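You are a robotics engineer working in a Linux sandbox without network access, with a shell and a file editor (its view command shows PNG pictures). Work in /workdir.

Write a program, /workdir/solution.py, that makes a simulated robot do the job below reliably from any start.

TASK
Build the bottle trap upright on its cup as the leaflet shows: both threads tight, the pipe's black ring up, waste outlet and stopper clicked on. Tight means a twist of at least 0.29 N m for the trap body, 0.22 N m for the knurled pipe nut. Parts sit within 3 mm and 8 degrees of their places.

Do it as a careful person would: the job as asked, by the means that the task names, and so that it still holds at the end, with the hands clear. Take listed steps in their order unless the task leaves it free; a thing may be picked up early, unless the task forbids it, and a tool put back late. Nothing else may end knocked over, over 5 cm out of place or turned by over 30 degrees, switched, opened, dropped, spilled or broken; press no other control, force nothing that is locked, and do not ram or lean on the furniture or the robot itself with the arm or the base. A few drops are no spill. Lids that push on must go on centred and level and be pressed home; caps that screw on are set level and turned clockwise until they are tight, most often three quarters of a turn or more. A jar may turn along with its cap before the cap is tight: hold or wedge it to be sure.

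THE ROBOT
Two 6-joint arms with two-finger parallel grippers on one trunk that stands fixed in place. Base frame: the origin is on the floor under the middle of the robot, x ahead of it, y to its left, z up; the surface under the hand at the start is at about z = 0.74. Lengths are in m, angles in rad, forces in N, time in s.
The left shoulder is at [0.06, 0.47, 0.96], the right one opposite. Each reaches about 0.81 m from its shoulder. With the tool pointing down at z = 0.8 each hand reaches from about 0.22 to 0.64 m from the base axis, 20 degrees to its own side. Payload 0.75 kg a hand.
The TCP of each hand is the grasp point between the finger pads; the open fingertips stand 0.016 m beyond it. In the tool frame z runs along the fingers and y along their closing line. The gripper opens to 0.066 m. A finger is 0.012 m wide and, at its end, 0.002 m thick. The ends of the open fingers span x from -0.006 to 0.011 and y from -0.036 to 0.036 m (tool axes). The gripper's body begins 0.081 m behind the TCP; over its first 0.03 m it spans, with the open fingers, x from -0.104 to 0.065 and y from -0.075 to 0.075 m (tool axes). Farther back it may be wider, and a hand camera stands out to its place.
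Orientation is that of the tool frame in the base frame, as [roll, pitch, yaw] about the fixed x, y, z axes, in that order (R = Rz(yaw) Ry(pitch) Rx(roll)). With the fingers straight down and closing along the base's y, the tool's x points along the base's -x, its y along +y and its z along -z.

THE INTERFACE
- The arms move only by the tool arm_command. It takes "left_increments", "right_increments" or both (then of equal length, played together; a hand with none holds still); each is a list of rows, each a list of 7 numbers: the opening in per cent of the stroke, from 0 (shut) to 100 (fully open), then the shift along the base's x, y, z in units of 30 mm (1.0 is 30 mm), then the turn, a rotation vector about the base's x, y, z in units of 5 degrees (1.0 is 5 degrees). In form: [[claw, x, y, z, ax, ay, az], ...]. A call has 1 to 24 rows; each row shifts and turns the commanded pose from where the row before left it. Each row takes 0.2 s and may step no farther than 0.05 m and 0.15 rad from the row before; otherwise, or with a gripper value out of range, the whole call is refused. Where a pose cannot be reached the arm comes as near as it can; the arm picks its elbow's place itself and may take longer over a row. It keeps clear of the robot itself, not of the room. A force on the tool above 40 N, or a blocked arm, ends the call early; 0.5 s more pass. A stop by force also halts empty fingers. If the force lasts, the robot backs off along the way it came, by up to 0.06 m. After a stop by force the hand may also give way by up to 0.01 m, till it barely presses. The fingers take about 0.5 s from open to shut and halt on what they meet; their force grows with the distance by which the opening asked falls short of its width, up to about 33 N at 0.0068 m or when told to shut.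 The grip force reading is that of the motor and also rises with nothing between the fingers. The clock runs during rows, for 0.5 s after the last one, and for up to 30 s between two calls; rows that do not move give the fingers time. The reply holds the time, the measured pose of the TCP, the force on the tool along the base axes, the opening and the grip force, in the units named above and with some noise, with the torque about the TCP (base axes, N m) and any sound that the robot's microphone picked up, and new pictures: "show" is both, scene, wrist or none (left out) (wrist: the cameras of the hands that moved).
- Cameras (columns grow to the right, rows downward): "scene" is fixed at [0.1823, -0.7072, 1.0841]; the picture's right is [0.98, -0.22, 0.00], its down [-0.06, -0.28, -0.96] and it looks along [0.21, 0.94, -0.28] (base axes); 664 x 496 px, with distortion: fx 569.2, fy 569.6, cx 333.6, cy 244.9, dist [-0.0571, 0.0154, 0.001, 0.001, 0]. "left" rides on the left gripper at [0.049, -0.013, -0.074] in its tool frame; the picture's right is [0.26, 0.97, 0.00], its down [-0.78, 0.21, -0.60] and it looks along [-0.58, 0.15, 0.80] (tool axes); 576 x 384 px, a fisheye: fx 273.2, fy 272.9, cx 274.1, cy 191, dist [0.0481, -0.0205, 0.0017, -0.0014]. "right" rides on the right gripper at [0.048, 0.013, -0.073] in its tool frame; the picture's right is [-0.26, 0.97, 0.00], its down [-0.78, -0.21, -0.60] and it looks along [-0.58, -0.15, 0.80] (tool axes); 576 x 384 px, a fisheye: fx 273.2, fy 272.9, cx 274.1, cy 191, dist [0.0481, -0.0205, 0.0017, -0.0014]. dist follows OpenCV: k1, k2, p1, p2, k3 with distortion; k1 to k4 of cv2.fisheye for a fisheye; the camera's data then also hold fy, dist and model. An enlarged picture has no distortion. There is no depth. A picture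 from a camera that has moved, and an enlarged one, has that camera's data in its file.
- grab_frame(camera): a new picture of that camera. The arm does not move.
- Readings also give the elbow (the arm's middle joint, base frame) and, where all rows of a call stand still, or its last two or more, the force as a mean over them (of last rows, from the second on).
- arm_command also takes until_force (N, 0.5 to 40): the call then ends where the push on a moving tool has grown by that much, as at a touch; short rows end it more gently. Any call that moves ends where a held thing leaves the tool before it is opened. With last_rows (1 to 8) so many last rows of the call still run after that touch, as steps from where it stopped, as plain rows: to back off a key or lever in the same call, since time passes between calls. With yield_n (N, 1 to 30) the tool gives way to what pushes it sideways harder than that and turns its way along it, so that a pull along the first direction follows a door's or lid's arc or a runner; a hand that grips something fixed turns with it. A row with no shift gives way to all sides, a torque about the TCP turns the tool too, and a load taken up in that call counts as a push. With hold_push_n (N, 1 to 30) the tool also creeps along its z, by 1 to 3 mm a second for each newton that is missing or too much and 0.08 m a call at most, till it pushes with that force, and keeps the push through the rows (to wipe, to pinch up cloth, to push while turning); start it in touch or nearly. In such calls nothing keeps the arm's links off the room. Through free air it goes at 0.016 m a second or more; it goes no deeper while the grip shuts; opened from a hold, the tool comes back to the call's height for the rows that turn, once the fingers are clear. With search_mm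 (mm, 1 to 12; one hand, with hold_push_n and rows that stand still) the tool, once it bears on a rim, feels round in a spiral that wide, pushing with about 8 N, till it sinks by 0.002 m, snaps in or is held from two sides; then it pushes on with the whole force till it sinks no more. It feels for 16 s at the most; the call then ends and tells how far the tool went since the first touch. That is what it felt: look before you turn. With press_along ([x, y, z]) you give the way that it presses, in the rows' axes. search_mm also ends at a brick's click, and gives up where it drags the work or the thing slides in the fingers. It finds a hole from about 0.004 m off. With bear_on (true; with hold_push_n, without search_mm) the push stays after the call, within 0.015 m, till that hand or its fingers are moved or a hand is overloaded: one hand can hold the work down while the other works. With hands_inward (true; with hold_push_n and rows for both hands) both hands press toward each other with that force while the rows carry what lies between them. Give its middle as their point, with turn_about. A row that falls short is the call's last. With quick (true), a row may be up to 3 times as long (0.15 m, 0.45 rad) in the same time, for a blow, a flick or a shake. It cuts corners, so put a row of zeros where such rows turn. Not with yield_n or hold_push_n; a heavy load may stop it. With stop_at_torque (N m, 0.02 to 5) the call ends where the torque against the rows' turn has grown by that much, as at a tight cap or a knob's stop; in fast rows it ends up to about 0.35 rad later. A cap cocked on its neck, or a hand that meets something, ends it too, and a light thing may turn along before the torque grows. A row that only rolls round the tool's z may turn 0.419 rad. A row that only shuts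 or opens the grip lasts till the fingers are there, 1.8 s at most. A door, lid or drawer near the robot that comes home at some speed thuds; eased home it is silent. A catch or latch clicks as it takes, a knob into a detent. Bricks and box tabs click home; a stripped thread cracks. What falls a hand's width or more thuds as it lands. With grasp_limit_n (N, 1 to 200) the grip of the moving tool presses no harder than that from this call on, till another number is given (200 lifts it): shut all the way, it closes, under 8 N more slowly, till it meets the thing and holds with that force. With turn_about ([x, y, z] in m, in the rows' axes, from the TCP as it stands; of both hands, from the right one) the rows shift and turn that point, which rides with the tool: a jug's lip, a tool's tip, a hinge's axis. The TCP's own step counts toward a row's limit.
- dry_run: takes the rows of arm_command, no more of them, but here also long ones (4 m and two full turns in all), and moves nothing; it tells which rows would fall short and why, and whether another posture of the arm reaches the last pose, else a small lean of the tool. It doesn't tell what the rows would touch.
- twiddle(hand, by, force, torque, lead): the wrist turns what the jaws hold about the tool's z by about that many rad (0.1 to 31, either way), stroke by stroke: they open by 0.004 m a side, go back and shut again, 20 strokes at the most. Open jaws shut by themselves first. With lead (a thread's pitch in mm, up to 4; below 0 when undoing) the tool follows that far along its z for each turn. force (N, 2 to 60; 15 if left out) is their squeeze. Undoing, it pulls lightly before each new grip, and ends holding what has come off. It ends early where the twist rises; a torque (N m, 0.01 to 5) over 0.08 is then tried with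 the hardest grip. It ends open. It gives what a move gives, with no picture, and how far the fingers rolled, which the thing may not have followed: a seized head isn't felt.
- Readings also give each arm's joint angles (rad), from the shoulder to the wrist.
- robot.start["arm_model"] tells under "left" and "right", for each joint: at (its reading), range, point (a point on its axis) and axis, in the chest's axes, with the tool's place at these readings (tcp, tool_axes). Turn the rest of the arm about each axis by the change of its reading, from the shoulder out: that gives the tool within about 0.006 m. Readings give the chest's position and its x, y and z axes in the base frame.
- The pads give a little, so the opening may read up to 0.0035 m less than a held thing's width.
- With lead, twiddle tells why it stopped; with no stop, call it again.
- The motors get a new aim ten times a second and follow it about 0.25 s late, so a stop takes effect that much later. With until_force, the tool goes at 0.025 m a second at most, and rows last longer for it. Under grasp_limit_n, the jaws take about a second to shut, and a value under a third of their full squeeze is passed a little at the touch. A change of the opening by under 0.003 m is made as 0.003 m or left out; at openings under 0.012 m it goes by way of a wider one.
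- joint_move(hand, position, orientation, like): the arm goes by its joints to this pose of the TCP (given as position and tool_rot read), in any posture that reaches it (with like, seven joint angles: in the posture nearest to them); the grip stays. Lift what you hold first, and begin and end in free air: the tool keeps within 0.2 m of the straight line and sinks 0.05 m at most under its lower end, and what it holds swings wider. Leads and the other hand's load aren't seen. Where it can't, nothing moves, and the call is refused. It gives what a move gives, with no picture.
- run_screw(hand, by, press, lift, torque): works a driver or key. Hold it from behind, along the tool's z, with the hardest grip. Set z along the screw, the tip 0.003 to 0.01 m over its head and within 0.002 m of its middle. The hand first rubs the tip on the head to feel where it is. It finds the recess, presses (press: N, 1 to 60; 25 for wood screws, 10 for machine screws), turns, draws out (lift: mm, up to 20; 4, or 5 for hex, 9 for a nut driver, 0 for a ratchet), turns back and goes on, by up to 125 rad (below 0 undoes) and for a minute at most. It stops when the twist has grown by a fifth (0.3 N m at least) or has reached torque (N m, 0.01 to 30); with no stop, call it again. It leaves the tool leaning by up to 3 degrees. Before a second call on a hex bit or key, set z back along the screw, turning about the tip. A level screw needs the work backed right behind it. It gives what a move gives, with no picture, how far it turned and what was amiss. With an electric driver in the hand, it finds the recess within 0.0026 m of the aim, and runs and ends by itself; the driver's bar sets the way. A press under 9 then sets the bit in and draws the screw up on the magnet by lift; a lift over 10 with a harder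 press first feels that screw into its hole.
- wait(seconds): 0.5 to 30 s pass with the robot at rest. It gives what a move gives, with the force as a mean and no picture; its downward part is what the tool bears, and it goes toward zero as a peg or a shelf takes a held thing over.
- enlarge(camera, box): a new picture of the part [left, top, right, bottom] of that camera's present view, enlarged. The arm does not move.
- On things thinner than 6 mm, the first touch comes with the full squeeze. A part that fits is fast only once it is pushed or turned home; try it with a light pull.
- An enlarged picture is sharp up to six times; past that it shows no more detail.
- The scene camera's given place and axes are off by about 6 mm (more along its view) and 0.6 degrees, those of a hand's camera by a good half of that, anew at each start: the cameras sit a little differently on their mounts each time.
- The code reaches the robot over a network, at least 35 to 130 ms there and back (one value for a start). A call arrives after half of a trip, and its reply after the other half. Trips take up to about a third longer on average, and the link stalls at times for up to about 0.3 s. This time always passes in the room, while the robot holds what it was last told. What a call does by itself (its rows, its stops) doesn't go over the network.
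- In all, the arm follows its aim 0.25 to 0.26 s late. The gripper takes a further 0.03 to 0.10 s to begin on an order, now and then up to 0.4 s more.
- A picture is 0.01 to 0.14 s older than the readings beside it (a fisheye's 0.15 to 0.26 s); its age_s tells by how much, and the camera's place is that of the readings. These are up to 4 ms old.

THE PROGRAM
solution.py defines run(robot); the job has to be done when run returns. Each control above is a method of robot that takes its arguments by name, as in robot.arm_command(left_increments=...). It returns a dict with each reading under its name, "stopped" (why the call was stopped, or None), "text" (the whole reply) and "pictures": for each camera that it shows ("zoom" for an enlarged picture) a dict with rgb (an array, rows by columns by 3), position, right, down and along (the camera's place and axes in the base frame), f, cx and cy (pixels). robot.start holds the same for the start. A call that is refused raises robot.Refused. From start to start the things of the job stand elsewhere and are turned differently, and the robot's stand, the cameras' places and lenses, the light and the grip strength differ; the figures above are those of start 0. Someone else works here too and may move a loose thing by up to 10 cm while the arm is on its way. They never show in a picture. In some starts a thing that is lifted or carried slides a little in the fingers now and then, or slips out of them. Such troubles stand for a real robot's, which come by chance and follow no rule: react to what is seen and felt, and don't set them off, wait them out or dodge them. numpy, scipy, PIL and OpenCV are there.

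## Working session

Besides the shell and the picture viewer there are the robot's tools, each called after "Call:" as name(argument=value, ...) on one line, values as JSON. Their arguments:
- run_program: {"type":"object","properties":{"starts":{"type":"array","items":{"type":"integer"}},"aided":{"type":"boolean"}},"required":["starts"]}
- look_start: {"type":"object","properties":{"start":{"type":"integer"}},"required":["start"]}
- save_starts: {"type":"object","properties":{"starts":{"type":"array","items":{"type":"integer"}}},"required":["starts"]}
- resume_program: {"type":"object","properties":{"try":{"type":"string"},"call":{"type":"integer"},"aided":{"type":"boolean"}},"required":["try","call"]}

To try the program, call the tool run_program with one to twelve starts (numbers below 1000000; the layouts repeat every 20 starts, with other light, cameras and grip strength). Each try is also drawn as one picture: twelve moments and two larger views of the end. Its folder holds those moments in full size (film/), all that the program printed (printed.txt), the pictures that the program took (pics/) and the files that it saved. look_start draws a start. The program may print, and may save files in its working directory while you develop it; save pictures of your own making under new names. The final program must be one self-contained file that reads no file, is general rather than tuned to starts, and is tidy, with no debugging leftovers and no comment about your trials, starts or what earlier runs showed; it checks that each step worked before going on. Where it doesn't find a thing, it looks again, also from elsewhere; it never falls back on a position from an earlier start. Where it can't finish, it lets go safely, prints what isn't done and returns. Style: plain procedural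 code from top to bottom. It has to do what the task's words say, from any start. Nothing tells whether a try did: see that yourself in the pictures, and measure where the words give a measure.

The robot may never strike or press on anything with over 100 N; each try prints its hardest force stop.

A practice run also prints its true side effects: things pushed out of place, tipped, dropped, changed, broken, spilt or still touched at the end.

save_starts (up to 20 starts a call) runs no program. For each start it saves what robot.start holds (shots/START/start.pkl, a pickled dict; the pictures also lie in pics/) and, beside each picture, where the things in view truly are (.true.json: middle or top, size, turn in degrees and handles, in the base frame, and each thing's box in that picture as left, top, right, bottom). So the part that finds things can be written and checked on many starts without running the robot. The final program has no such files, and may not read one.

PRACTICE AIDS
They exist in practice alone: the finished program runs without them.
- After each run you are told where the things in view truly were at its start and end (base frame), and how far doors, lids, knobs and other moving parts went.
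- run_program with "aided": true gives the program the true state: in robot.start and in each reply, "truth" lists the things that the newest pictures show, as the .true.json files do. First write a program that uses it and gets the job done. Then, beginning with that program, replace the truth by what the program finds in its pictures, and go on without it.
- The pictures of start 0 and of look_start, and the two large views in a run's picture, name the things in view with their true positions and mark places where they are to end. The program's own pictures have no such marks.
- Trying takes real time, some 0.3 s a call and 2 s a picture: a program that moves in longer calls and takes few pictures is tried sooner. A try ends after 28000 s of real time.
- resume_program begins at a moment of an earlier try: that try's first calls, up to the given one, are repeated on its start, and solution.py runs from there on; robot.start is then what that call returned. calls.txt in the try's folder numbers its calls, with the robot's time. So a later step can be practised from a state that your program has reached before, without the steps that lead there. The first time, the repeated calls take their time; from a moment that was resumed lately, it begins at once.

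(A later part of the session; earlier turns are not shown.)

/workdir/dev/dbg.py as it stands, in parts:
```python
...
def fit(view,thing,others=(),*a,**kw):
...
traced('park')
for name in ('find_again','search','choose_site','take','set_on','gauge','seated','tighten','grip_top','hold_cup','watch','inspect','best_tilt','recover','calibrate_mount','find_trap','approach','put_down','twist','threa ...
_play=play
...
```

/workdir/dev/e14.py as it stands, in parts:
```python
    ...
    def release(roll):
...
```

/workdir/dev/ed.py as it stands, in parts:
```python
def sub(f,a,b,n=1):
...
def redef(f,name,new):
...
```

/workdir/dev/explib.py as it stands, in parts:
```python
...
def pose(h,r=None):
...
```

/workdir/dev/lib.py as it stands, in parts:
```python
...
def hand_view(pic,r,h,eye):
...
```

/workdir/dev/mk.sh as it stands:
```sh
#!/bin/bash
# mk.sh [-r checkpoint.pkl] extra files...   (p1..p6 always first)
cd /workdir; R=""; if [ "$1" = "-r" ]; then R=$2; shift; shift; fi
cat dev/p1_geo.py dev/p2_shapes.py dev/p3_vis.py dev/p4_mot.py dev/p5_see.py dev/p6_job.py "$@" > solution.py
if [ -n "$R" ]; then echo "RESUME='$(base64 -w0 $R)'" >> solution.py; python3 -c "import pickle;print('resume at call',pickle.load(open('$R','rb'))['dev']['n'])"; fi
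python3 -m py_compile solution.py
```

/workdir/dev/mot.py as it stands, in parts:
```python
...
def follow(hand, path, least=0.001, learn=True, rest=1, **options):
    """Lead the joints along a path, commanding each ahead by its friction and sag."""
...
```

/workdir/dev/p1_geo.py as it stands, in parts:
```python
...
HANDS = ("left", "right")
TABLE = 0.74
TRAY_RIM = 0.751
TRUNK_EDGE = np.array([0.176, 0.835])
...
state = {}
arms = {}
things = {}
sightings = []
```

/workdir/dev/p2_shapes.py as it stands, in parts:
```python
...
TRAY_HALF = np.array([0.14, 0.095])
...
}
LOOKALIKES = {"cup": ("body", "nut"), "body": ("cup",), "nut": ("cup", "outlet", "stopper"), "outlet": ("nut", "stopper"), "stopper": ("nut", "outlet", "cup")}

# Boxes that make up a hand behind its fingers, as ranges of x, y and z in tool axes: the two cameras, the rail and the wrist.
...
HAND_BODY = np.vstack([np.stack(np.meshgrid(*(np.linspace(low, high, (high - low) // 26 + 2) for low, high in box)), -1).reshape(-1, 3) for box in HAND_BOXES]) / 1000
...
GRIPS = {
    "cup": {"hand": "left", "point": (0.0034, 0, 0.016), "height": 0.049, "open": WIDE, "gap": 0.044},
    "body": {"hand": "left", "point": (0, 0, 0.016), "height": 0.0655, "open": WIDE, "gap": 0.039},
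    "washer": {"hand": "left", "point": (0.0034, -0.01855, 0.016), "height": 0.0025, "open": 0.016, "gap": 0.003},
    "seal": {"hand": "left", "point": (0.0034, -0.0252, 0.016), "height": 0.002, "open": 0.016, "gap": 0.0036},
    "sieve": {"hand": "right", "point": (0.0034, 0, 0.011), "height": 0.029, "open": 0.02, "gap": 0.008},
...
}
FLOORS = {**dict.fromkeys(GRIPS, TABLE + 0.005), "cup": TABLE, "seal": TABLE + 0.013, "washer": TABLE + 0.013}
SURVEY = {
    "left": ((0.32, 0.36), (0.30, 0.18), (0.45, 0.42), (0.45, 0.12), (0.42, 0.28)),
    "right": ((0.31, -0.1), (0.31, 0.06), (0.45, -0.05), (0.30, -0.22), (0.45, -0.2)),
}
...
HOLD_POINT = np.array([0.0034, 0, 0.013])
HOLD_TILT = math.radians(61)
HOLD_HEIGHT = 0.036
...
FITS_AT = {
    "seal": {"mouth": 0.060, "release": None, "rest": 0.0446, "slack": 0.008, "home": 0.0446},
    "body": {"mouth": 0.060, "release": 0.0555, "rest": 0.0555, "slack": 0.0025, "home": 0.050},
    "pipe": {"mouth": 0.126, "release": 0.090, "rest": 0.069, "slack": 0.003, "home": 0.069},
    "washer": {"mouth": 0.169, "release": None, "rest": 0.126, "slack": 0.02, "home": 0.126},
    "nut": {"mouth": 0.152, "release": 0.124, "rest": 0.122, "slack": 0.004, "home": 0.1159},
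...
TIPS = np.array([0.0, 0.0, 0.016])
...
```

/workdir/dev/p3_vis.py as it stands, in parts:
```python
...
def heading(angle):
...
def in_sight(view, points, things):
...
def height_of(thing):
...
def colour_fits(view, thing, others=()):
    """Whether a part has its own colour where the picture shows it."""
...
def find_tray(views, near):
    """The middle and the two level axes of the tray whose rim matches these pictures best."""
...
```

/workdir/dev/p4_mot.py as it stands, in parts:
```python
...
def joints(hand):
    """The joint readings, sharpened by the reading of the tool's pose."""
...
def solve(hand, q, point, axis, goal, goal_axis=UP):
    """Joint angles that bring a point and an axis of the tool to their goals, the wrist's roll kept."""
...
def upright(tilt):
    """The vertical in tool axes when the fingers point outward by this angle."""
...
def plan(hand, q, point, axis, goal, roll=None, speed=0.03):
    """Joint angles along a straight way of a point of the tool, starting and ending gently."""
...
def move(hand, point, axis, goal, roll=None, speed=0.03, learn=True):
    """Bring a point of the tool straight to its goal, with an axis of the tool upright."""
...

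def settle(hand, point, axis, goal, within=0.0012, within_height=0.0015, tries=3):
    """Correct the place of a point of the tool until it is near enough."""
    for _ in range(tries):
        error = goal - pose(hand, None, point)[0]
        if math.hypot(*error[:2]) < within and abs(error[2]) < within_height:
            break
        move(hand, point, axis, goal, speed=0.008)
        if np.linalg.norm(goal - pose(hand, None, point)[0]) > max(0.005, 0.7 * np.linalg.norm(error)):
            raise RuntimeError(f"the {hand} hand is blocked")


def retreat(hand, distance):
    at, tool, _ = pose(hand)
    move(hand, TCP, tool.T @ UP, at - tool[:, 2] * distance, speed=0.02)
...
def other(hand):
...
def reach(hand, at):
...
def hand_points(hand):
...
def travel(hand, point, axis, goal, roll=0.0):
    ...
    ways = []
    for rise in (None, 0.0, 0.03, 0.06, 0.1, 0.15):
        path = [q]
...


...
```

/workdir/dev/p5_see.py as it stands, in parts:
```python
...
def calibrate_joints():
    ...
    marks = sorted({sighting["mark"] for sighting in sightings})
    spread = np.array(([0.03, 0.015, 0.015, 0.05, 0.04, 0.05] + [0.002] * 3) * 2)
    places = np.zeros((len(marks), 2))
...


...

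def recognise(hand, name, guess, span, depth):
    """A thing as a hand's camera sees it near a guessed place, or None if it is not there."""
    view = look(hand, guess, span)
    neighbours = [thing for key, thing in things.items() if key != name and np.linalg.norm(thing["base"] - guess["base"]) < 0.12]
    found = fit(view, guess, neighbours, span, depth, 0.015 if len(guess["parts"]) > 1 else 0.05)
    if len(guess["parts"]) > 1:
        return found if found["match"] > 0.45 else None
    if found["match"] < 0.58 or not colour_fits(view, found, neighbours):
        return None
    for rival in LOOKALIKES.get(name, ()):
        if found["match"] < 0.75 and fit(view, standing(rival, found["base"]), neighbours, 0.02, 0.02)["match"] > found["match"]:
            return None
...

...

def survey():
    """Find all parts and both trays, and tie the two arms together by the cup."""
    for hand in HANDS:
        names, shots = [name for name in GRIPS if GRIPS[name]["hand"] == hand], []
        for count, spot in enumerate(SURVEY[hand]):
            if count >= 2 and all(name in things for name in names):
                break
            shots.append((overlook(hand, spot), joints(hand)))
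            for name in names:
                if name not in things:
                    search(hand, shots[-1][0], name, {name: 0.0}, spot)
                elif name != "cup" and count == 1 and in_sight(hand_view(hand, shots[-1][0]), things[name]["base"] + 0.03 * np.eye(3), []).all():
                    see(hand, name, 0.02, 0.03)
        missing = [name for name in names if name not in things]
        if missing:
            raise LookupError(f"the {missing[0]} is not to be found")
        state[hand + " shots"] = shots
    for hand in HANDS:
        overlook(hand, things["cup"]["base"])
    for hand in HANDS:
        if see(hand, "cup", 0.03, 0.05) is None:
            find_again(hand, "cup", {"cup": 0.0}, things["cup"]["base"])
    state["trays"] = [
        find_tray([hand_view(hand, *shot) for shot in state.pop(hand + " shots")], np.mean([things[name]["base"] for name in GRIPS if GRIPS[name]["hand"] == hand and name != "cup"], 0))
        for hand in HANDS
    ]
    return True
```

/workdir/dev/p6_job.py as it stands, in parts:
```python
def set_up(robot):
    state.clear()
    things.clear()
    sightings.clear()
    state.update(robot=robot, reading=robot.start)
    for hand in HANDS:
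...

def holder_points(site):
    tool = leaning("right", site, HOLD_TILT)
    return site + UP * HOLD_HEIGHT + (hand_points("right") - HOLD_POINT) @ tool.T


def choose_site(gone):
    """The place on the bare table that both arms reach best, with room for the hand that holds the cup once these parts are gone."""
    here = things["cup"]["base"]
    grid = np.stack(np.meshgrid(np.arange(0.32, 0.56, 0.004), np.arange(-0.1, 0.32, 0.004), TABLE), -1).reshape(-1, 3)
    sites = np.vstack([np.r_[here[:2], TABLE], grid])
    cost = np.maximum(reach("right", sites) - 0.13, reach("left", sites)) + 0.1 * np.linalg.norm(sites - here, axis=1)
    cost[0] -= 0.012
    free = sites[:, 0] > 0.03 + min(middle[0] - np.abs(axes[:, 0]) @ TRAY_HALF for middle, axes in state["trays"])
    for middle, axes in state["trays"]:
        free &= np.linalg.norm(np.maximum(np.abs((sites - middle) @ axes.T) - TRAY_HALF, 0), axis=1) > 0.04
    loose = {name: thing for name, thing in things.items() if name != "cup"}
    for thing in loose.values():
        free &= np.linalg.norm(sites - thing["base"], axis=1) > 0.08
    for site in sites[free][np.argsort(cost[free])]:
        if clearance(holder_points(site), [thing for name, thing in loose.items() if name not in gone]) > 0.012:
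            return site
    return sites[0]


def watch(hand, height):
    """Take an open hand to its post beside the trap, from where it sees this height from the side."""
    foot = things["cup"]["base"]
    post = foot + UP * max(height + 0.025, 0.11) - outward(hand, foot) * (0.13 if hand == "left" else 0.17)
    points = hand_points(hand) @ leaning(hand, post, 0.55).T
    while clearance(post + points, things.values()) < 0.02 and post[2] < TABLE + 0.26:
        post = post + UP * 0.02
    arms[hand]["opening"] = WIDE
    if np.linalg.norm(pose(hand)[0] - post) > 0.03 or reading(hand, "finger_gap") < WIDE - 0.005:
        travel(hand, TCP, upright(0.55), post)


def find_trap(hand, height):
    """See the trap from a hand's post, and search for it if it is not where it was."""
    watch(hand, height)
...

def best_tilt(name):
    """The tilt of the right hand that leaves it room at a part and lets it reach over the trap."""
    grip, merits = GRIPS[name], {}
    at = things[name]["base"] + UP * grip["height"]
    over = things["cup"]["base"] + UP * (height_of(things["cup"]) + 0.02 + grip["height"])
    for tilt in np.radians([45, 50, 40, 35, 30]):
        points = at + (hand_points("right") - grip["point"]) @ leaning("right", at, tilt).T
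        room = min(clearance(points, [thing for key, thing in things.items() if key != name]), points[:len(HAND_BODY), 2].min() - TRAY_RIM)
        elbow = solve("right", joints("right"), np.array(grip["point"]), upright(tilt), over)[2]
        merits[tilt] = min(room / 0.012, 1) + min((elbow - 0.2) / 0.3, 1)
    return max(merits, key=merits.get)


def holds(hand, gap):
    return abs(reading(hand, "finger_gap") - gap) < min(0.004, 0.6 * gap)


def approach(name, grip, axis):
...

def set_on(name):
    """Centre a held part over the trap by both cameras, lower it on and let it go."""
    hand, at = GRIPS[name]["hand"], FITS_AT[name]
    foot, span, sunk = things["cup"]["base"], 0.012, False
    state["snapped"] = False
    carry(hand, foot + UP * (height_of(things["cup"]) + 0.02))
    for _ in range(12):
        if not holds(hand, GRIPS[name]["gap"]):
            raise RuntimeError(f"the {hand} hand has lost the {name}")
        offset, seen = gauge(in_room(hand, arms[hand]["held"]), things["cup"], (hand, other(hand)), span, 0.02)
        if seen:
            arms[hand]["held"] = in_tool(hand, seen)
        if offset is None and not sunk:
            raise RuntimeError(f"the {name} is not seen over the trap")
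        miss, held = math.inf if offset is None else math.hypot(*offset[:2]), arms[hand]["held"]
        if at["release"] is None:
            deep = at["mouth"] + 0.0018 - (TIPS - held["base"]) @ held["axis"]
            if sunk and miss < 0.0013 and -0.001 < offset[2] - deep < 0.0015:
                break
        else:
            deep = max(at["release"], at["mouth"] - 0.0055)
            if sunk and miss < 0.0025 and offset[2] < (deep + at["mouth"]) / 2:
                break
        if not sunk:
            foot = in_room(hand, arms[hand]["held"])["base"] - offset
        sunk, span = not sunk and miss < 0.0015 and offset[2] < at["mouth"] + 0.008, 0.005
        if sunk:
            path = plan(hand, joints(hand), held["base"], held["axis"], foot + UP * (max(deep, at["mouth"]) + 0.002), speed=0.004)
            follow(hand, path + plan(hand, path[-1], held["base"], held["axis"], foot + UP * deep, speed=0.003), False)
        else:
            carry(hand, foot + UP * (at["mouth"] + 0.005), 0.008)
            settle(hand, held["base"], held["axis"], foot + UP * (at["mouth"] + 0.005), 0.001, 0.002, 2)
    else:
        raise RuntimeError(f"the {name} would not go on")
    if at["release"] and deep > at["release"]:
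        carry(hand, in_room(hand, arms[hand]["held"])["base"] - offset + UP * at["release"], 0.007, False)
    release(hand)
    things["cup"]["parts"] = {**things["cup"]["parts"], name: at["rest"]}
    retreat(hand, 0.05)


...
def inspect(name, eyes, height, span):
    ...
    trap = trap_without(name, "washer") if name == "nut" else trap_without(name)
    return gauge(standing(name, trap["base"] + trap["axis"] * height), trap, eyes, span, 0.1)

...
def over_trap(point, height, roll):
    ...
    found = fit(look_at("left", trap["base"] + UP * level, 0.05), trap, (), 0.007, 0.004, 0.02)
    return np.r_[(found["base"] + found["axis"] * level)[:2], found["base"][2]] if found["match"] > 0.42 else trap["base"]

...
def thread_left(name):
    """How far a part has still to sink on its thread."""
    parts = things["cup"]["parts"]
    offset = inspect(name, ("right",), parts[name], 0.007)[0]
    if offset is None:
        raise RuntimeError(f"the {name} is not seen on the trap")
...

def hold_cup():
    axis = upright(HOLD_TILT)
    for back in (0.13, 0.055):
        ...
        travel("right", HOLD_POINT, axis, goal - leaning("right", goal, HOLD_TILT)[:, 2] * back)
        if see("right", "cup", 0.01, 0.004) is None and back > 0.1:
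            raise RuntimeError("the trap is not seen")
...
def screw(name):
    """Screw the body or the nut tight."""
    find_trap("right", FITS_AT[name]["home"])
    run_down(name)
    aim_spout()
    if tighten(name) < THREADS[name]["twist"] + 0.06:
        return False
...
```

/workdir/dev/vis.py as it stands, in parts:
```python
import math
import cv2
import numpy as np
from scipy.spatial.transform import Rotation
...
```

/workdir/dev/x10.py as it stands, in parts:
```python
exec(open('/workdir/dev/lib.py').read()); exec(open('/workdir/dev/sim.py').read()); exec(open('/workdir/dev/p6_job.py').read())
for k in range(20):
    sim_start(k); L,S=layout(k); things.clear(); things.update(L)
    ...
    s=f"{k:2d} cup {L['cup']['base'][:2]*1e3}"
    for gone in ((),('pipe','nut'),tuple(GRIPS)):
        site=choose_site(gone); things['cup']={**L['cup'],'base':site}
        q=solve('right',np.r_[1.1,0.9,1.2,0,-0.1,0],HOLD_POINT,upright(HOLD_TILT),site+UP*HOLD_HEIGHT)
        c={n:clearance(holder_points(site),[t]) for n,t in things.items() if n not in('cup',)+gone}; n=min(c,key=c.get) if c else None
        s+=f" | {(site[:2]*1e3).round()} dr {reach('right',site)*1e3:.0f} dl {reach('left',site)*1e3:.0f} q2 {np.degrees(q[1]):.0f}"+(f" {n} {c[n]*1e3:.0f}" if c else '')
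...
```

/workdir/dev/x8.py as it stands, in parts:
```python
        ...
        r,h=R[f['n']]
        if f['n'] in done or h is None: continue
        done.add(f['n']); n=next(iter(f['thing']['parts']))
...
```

```bash
cd /workdir && mkdir -p dev/v030 && cp dev/p?_*.py dev/v030/ && python3 - <<'E'
exec(open('dev/ed.py').read())
sub(1,"TRAY_RIM = 0.751","TRAY_FLOOR = 0.745\nTRAY_RIM = 0.751")
sub(2,'''LOOKALIKES = {"cup": ("body", "nut"), "body": ("cup",), "nut": ("cup", "outlet", "stopper"), "outlet": ("nut", "stopper"), "stopper": ("nut", "outlet", "cup")}
''','')
sub(2,'dict.fromkeys(GRIPS, TABLE + 0.005)','dict.fromkeys(GRIPS, TRAY_FLOOR)')
redef(4,'settle','''
def settle(hand, point, axis, goal, within=0.0012, within_height=0.0015, tries=3):
    """Correct the place of a point of the tool until it is near enough."""
    misses = []
    while True:
        error = goal - pose(hand, None, point)[0]
        misses.append(np.linalg.norm(error))
        if len(misses) > 2 and min(misses[-2:]) > 0.004:
            raise RuntimeError(f"the {hand} hand is blocked")
        if (math.hypot(*error[:2]) < within and abs(error[2]) < within_height) or (len(misses) > tries and misses[-1] < 0.003) or len(misses) > tries + 2:
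            return
        move(hand, point, axis, goal, speed=0.008)
''')
sub(4,'for rise in (None, 0.0, 0.03, 0.06, 0.1, 0.15):','for rise in (None, 0.0, 0.015, 0.03, 0.06, 0.1, 0.15):')
sub(5,'[0.002] * 3) * 2)','[0.004, 0.004, 0.002]) * 2)')
redef(5,'recognise','''
def recognise(hand, name, guess, span, depth):
    """A thing as a hand's camera sees it near a guessed place, or None if it is not there."""
    view = look(hand, guess, span)
    neighbours = [thing for key, thing in things.items() if key != name and np.linalg.norm(thing["base"] - guess["base"]) < 0.12]
    if len(guess["parts"]) > 1:
        found = fit(view, guess, neighbours, span, depth, 0.015)
        return found if found["match"] > 0.48 else None
    found = fit(view, guess, neighbours, span, depth)
    return found if found["match"] > (0.55 if name == "body" else 0.65) and colour_fits(view, found, neighbours) else None
''')
redef(5,'survey','''
def survey():
    """Find all parts and both trays, and tie the two arms together by the cup; each new attempt looks from other places."""
    things.clear()
    sightings.clear()
    aside, shots = 0.04 * heading(2.4 * attempt("survey")) * (state["attempts"]["survey"] > 1), {}
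    for hand in HANDS:
        names, shots[hand] = [name for name in GRIPS if GRIPS[name]["hand"] == hand], []
        for count, spot in enumerate(SURVEY[hand] + aside[:2]):
            if count >= 2 and all(name in things for name in names):
                break
            picture = overlook(hand, spot)
            shots[hand].append((picture, joints(hand)))
            for name in names:
                if name not in things:
                    search(hand, picture, name, {name: 0.0}, spot)
                elif name != "cup" and count == 1 and in_sight(hand_view(hand, picture), things[name]["base"] + 0.03 * np.eye(3), []).all():
                    see(hand, name, 0.02, 0.03)
        missing = [name for name in names if name not in things]
        if missing:
            raise RuntimeError(f"the {missing[0]} is not to be found")
    for hand in HANDS:
        overlook(hand, things["cup"]["base"])
    for hand in HANDS:
        if see(hand, "cup", 0.03, 0.05) is None:
            find_again(hand, "cup", {"cup": 0.0}, things["cup"]["base"])
    state["trays"] = [
        find_tray([hand_view(hand, *shot) for shot in shots[hand]], np.mean([things[name]["base"] for name in GRIPS if GRIPS[name]["hand"] == hand and name != "cup"], 0))
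        for hand in HANDS
    ]
    return True
''')
sub(5,'''    aside, shots = 0.04 * heading(2.4 * attempt("survey")) * (state["attempts"]["survey"] > 1), {}
''','''    aside, shots = 0.04 * min(attempts["survey"], 1) * heading(2.4 * attempts["survey"]), {}
    attempts["survey"] += 1
''')
sub(1,"import math\n","import math\nfrom collections import Counter\n")
sub(1,"sightings = []\n","sightings = []\nattempts = Counter()\n")
sub(6,'''    state.clear()
    things.clear()
    sightings.clear()
''','''    for store in (state, things, attempts):
        store.clear()
''')
redef(6,'holder_points','''
def holder_points(site):
    return site + UP * HOLD_HEIGHT + (hand_points("right") - HOLD_POINT) @ leaning("right", site, HOLD_TILT).T


def in_holders_way(site, room):
    """The loose parts that leave less than this room to the hand that holds the cup at a site."""
    points = holder_points(site)
    return {name for name, thing in things.items() if name != "cup" and clearance(points, [thing]) < min(room, clearance(points, []))}


def table_grid(xs, ys):
    """Places on the table, and how far each lies outside the left and the right tray."""
    places = np.stack(np.meshgrid(xs, ys, TABLE), -1).reshape(-1, 3)
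    beyond = np.array([np.abs((places - middle) @ axes.T) - TRAY_HALF for middle, axes in state["trays"]])
    return places, np.linalg.norm(np.maximum(beyond, 0), axis=2) + np.minimum(beyond.max(2), 0)
''')
redef(6,'choose_site','''
def choose_site(gone):
    """The place on the bare table that both arms reach best, with room for the hand that holds the cup once these parts are gone."""
    here = things["cup"]["base"]
    sites, outside = table_grid(here[0] + 0.004 * np.arange(-75, 50), here[1] + 0.004 * np.arange(-90, 75))
    way = np.linalg.norm((sites - here)[:, :2], axis=1)
    front = max(0.32, 0.03 + min(middle[0] - np.abs(axes[:, 0]) @ TRAY_HALF for middle, axes in state["trays"]))
    free = (outside.min(0) > 0.04) & (sites[:, 0] > front - 0.005 * (way < 0.001)) & (reach("right", sites) < 0.735) & (reach("left", sites) < 0.56)
    for name, thing in things.items():
        free &= (name == "cup") | (np.linalg.norm(sites - thing["base"], axis=1) > 0.08)
    if not free.any():
        raise LookupError("there is no free place that both hands reach")
    cost = np.maximum(reach("right", sites) - 0.13, reach("left", sites)) + 0.1 * way - 0.012 * (way < 0.001)
    return min(zip(sites[free], cost[free]), key=lambda pair: pair[1] + 0.06 * len(in_holders_way(pair[0], 0.012) - set(gone)))[0]


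def free_spot(name, hand):
    """A place between the trays or on the right one where a hand can stand a part out of the way, in reach of the part's own hand."""
    spots, outside = table_grid(np.arange(0.3, 0.52, 0.01), np.arange(-0.3, 0.4, 0.01))
    (left, _), (right, _) = state["trays"]
    spots[outside[1] < 0, 2] = TRAY_FLOOR
    free = (outside[1] < -0.04) | ((outside.min(0) > 0.04) & (right[1] < spots[:, 1]) & (spots[:, 1] < left[1]))
    others, hands = [thing for key, thing in things.items() if key != name], {hand, GRIPS[name]["hand"]}
    holder = holder_points(things["cup"]["base"]) if "cup" in things and name != "cup" else np.ones((1, 3))

    def merit(spot):
        rooms = [clearance(holder, [standing(name, spot)]), *(np.linalg.norm(spot - thing["base"]) - 0.06 for thing in others)]
        rooms += [clearance(spot + UP * 0.02 + hand_points(owner) @ leaning(owner, spot, 0.8).T, others) for owner in hands]
        limits = [reach(owner, spot) - (0.53 if owner == GRIPS[name]["hand"] == "left" else 0.66) for owner in hands]
        return min(*rooms, 0.03) - max(*limits, 0) - 0.02 * reach(hand, spot)

    return max(spots[free], key=merit)
''')
sub(6,'(0.13 if hand == "left" else 0.17)','(0.13 if hand == "left" else 0.18)')
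redef(6,'gauge','''
def gauge(part, trap, feet, span, trust):
    """Where a part's foot lies from the trap's foot, and the part as the first hand sees it; feet holds where each hand that is to look last saw the trap's foot."""
    eyes = list(feet)
    offset = part["base"] - feet[eyes[0]]
    level = np.clip(height_of(trap), offset[2], offset[2] + height_of(part))
    weight, depth = np.diag([trust, trust, 0.002]), max(0.004, 0.66 * span)
    total, views, first = weight @ offset, 0, None
    for hand in eyes:
        view, lower = look_at(hand, feet[hand] + UP * level, 0.05), {**trap, "base": feet[hand]}
        upper = fit(view, {**part, "base": feet[hand] + offset}, [lower], span, depth, 0.04)
        lower = fit(view, lower, [upper], span, depth, 0.012)
        if upper["match"] < 0.47 or ("pipe" not in part["parts"] and not colour_fits(view, upper, [lower])):
            continue
        if hand == eyes[0]:
            first = upper
        if lower["match"] > 0.45:
            feet[hand] = lower["base"] + (upper["base"] - lower["base"]) @ lower["axis"] * (lower["axis"] - UP)
            ray = unit(upper["base"] - view["at"])
            across_ray = (np.eye(3) - 0.95 * np.outer(ray, ray)) * min(1, upper["match"] / 0.7, lower["match"] / 0.7) ** 4
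            weight, total, views = weight + across_ray, total + across_ray @ (upper["base"] - feet[hand]), views + 1
            offset = np.linalg.solve(weight, total)
    return (offset if views else None), first
''')
redef(6,'best_tilt','''
def best_tilt(name):
    """The tilt of the right hand that leaves it room on its way to a part and lets it reach over the trap; one that was tried before counts less."""
    grip, merits = GRIPS[name], {}
    at = things[name]["base"] + UP * grip["height"]
    over = things["cup"]["base"] + UP * (height_of(things["cup"]) + 0.02 + grip["height"])
    others = [thing for key, thing in things.items() if key != name]
    for tilt in np.radians([45, 50, 40, 35, 30, 25, 20]):
        tool = leaning("right", at, tilt)
        points = at + (hand_points("right") - grip["point"]) @ tool.T
        room = min(points[:len(HAND_BODY), 2].min() - TRAY_RIM, *(clearance(points - tool[:, 2] * back, others) for back in np.linspace(0, 0.11, 8)))
        elbow = solve("right", np.r_[joints("right")[:5], 0], np.array(grip["point"]), upright(tilt), over)[2]
        merits[tilt] = min(room / 0.012, 1) + min((elbow - 0.2) / 0.3, 1) - 0.2 * attempts[name, tilt]
    tilt = max(merits, key=merits.get)
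    attempts[name, tilt] += 1
    return tilt
''')
redef(6,'set_on','''
def set_on(name):
    """Centre a held part over the trap by both cameras, lower it on and let it go."""
    hand, at, trap = GRIPS[name]["hand"], FITS_AT[name], things["cup"]
    feet, span, low = dict.fromkeys((hand, other(hand)), trap["base"]), 0.012, False
    state["snapped"] = False
    away = (in_room(hand, arms[hand]["held"])["base"] - trap["base"]) * [1, 1, 0]
    if name == "body" and np.linalg.norm(away) > 0.13:
        carry(hand, trap["base"] + unit(away) * 0.1 + UP * 0.03)
    carry(hand, trap["base"] + UP * (height_of(trap) + 0.02))
    for _ in range(12):
        if not holds(hand, GRIPS[name]["gap"]):
            raise RuntimeError(f"the {hand} hand has lost the {name}")
        felt = in_room(hand, arms[hand]["held"])["base"] - feet[hand]
        offset, seen = gauge(in_room(hand, arms[hand]["held"]), trap, feet, span, 0.02)
        if offset is None and not low:
            raise RuntimeError(f"the {name} is not seen over the trap")
        if low and at["release"] and offset is not None:
            offset[2] = felt[2]
        elif seen:
            arms[hand]["held"] = in_tool(hand, seen)
        held, miss, span = arms[hand]["held"], math.inf if offset is None else math.hypot(*offset[:2]), 0.005
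        feet[hand] = in_room(hand, held)["base"] - (felt if offset is None else offset)
        if at["release"]:
            deep = max(at["release"], at["mouth"] - 0.0055)
            if low and miss < 0.003 and offset[2] < (deep + at["mouth"]) / 2:
                break
        else:
            deep = at["mouth"] + 0.002 - (TIPS - held["base"]) @ held["axis"]
            if low and miss < 0.0015 and -0.0014 < offset[2] - deep < 0.002:
                break
        low = miss < (0.0015 if at["release"] else 0.002) and offset[2] < at["mouth"] + 0.008 and not (low and at["release"])
        goal = feet[hand] + UP * (deep if low else at["mouth"] + 0.005)
        if low and at["release"]:
            path = plan(hand, joints(hand), held["base"], held["axis"], feet[hand] + UP * (at["mouth"] + 0.002), speed=0.004)
            follow(hand, path + plan(hand, path[-1], held["base"], held["axis"], goal, speed=0.003), False)
        else:
            carry(hand, goal, 0.004 if low else 0.008)
            settle(hand, held["base"], held["axis"], goal, 0.0011, 0.0012 if low else 0.002, 3)
    else:
        raise RuntimeError(f"the {name} would not go on")
    if at["release"] and deep > at["release"]:
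        carry(hand, feet[hand] + UP * at["release"], 0.007, False)
    release(hand)
    trap["parts"] = {**trap["parts"], name: at["rest"]}
    retreat(hand, 0.05)
''')
sub(6,'trap["base"] + trap["axis"] * height), trap, eyes, span, 0.1)','trap["base"] + UP * height), trap, dict.fromkeys(eyes, trap["base"]), span, 0.1)')
sub(6,'''    return np.r_[(found["base"] + found["axis"] * level)[:2], found["base"][2]] if found["match"] > 0.42 else trap["base"]''',
'''    if found["match"] < 0.42:
        raise RuntimeError("the trap is not seen under the hand")
    return np.r_[(found["base"] + found["axis"] * level)[:2], found["base"][2]]''')
sub(6,'''    parts = things["cup"]["parts"]
    offset = inspect(''','''    parts = things["cup"]["parts"]
    watch("right", FITS_AT[name]["home"])
    offset = inspect(''')
sub(6,'''is None and back > 0.1:''','''is None:''')
sub(6,'''def hold_cup():
''','''def make_room():
    """Move the parts aside that stand where the hand is to hold the cup."""
    if arms["right"]["held"]:
        put_down("right", arms["right"]["origin"])
    for name in in_holders_way(things["cup"]["base"], 0.003):
        take(name)
        put_down(GRIPS[name]["hand"], free_spot(name, GRIPS[name]["hand"]))
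        attempts.clear()


def hold_cup():
''')
sub(6,'''    find_trap("right", FITS_AT[name]["home"])
    run_down(name)
    aim_spout()
''','''    make_room()
    find_trap("right", FITS_AT[name]["home"])
    run_down(name)
    aim_spout()
''')
sub('d',"'free_roll','clear_hands')","'free_roll','clear_hands','make_room','free_spot')")
E
cat >> dev/x10.py <<'E'
    things.update(L); things['cup']={**L['cup'],'base':choose_site(())}; way=in_holders_way(things['cup']['base'],0.003)
    if way: print('     way',way,[free_spot(n,'right')*1e3 for n in way])
    print('     tilts',end=' ')
    for n in ('pipe','nut','outlet','sieve','stopper'):
        things['cup']={'parts':{'cup':0,'body':0.05,**({} if n=='pipe' else {'pipe':0.069}),**({'outlet':0.155} if n in('sieve','stopper') else {})},'base':site,'axis':UP}; attempts.clear(); print(n,round(np.degrees(best_tilt(n))),end=' '); things.pop(n)
    print()
E
sed -i "s/for gone in ((),('pipe','nut'),tuple(GRIPS)):/for gone in ((),('pipe','nut')):/" dev/x10.py; time python3 dev/x10.py | paste - - | cut -c1-250
```

```text
 0 cup [449. 110.] | [321.  74.] dr 603 dl 474 q2 45 seal 26 | [321.  74.] dr 603 dl 474 q2 45 seal 26	     tilts pipe 45 nut 35 outlet 45 sieve 45 stopper 45 
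 1 cup [390. 247.] | [366. 191.] dr 728 dl 414 q2 62 nut 12 | [322. 155.] dr 678 dl 410 q2 54 sieve 13	     tilts pipe 45 nut 30 outlet 45 sieve 45 stopper 40 
 2 cup [438. 161.] | [322.  73.] dr 603 dl 476 q2 45 nut 18 | [322.  73.] dr 603 dl 476 q2 45 seal 27	     tilts pipe 45 nut 35 outlet 45 sieve 45 stopper 45 
 3 cup [379. 116.] | [331. 100.] dr 631 dl 459 q2 48 nut 12 | [323.  76.] dr 606 dl 474 q2 45 sieve 25	     tilts pipe 45 nut 30 outlet 45 sieve 45 stopper 45 
 4 cup [471. 198.] | [323. 134.] dr 659 dl 427 q2 51 nut 13 | [323.  82.] dr 611 dl 469 q2 45 seal 28	     tilts pipe 45 nut 35 outlet 45 sieve 45 stopper 45 
 5 cup [413.  19.] | [321.  75.] dr 604 dl 473 q2 45 seal 26 | [321.  75.] dr 604 dl 473 q2 45 seal 26	     tilts pipe 45 nut 20 outlet 45 sieve 45 stopper 40 
 6 cup [371. 116.] | [323.  76.] dr 606 dl 474 q2 45 seal 28 | [323.  76.] dr 606 dl 474 q2 45 seal 28	     tilts pipe 45 nut 20 outlet 45 sieve 45 stopper 40 
 7 cup [458. 254.] | [322. 158.] dr 681 dl 407 q2 54 nut 12 | [322. 122.] dr 647 dl 435 q2 50 seal 29	     tilts pipe 45 nut 35 outlet 45 sieve 45 stopper 45 
 8 cup [449. 159.] | [321.  75.] dr 604 dl 473 q2 45 nut 17 | [321.  75.] dr 604 dl 473 q2 45 seal 26	     tilts pipe 45 nut 35 outlet 45 sieve 45 stopper 45 
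 9 cup [455. 123.] | [323.  75.] dr 605 dl 475 q2 45 nut 22 | [323.  75.] dr 605 dl 475 q2 45 seal 28	     tilts pipe 45 nut 35 outlet 45 sieve 45 stopper 45 
10 cup [416. 237.] | [324. 133.] dr 658 dl 428 q2 51 nut 17 | [324. 133.] dr 658 dl 428 q2 51 seal 32	     tilts pipe 45 nut 35 outlet 45 sieve 45 stopper 45 
11 cup [405. 213.] | [337. 169.] dr 696 dl 409 q2 57 nut 0 | [337. 169.] dr 696 dl 409 q2 57 sieve 19	     way {'nut'} [array([300.,  50., 745.])]
     tilts pipe 45 nut 35 outlet 45 sieve 45 stopper 40 	12 cup [430. 139.] | [322.  75.] dr 605 dl 474 q2 45 nut 13 | [322.  75.] dr 605 dl 474 q2 45 seal 27
     tilts pipe 45 nut 35 outlet 45 sieve 45 stopper 45 	13 cup [506. 132.] | [334.  76.] dr 611 dl 480 q2 45 nut 34 | [334.  76.] dr 611 dl 480 q2 45 seal 38
     tilts pipe 45 nut 35 outlet 45 sieve 45 stopper 45 	14 cup [417. 163.] | [369. 119.] dr 665 dl 467 q2 52 nut 13 | [321.  99.] dr 626 dl 453 q2 47 sieve 14
     tilts pipe 45 nut 20 outlet 45 sieve 45 stopper 35 	15 cup [377. 116.] | [361. 100.] dr 645 dl 477 q2 49 nut 12 | [321.  76.] dr 605 dl 473 q2 45 seal 26
     tilts pipe 45 nut 30 outlet 45 sieve 45 stopper 40 	16 cup [416.  66.] | [324.  74.] dr 605 dl 476 q2 45 seal 29 | [324.  74.] dr 605 dl 476 q2 45 seal 29
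     tilts pipe 45 nut 20 outlet 45 sieve 45 stopper 40 	17 cup [443. 186.] | [323. 146.] dr 670 dl 417 q2 53 nut 14 | [323.  98.] dr 626 dl 456 q2 47 seal 29
     tilts pipe 45 nut 35 outlet 45 sieve 45 stopper 45 	18 cup [423. 117.] | [367.  89.] dr 638 dl 489 q2 48 nut 12 | [323.  73.] dr 603 dl 476 q2 45 sieve 19
     tilts pipe 45 nut 20 outlet 45 sieve 45 stopper 30 	19 cup [421. 113.] | [321.  73.] dr 603 dl 475 q2 44 seal 26 | [321.  73.] dr 603 dl 475 q2 44 seal 26
     tilts pipe 45 nut 35 outlet 45 sieve 45 stopper 45 	
real	0m36.353s
user	0m35.829s
sys	0m0.229s
```

```bash
cd /workdir && python3 - <<'E'
exec(open('dev/ed.py').read())
sub(6,'''    free = (outside[1] < -0.04) | ((outside.min(0) > 0.04) & (right[1] < spots[:, 1]) & (spots[:, 1] < left[1]))
''','''    between = (right[1] < spots[:, 1]) & (spots[:, 1] < left[1])
    free = (outside[1] < -0.04) | ((outside.min(0) > 0.04) & (between | (outside[1] < 0.07)))
''')
sub(6,'A place between the trays or on the right one where','A place between the trays, or on or beside the right one, where')
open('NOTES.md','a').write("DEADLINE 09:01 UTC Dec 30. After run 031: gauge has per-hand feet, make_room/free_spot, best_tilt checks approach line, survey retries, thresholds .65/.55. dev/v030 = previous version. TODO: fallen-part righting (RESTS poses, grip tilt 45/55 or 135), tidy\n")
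E
sed -e 's/for k in range(20)/for k in (11,)/' dev/x10.py > /tmp/x.py && python3 /tmp/x.py; dev/mk.sh dev/dbg.py; python3 -m pyflakes solution.py 2>&1 | head
```

```text
11 cup [405. 213.] | [337. 169.] dr 696 dl 409 q2 57 nut 0 | [337. 169.] dr 696 dl 409 q2 57 sieve 19
     way {'nut'} [array([ 340., -150.,  740.])]
     tilts pipe 45 nut 35 outlet 45 sieve 45 stopper 40 
python3.13: No module named pyflakes
```

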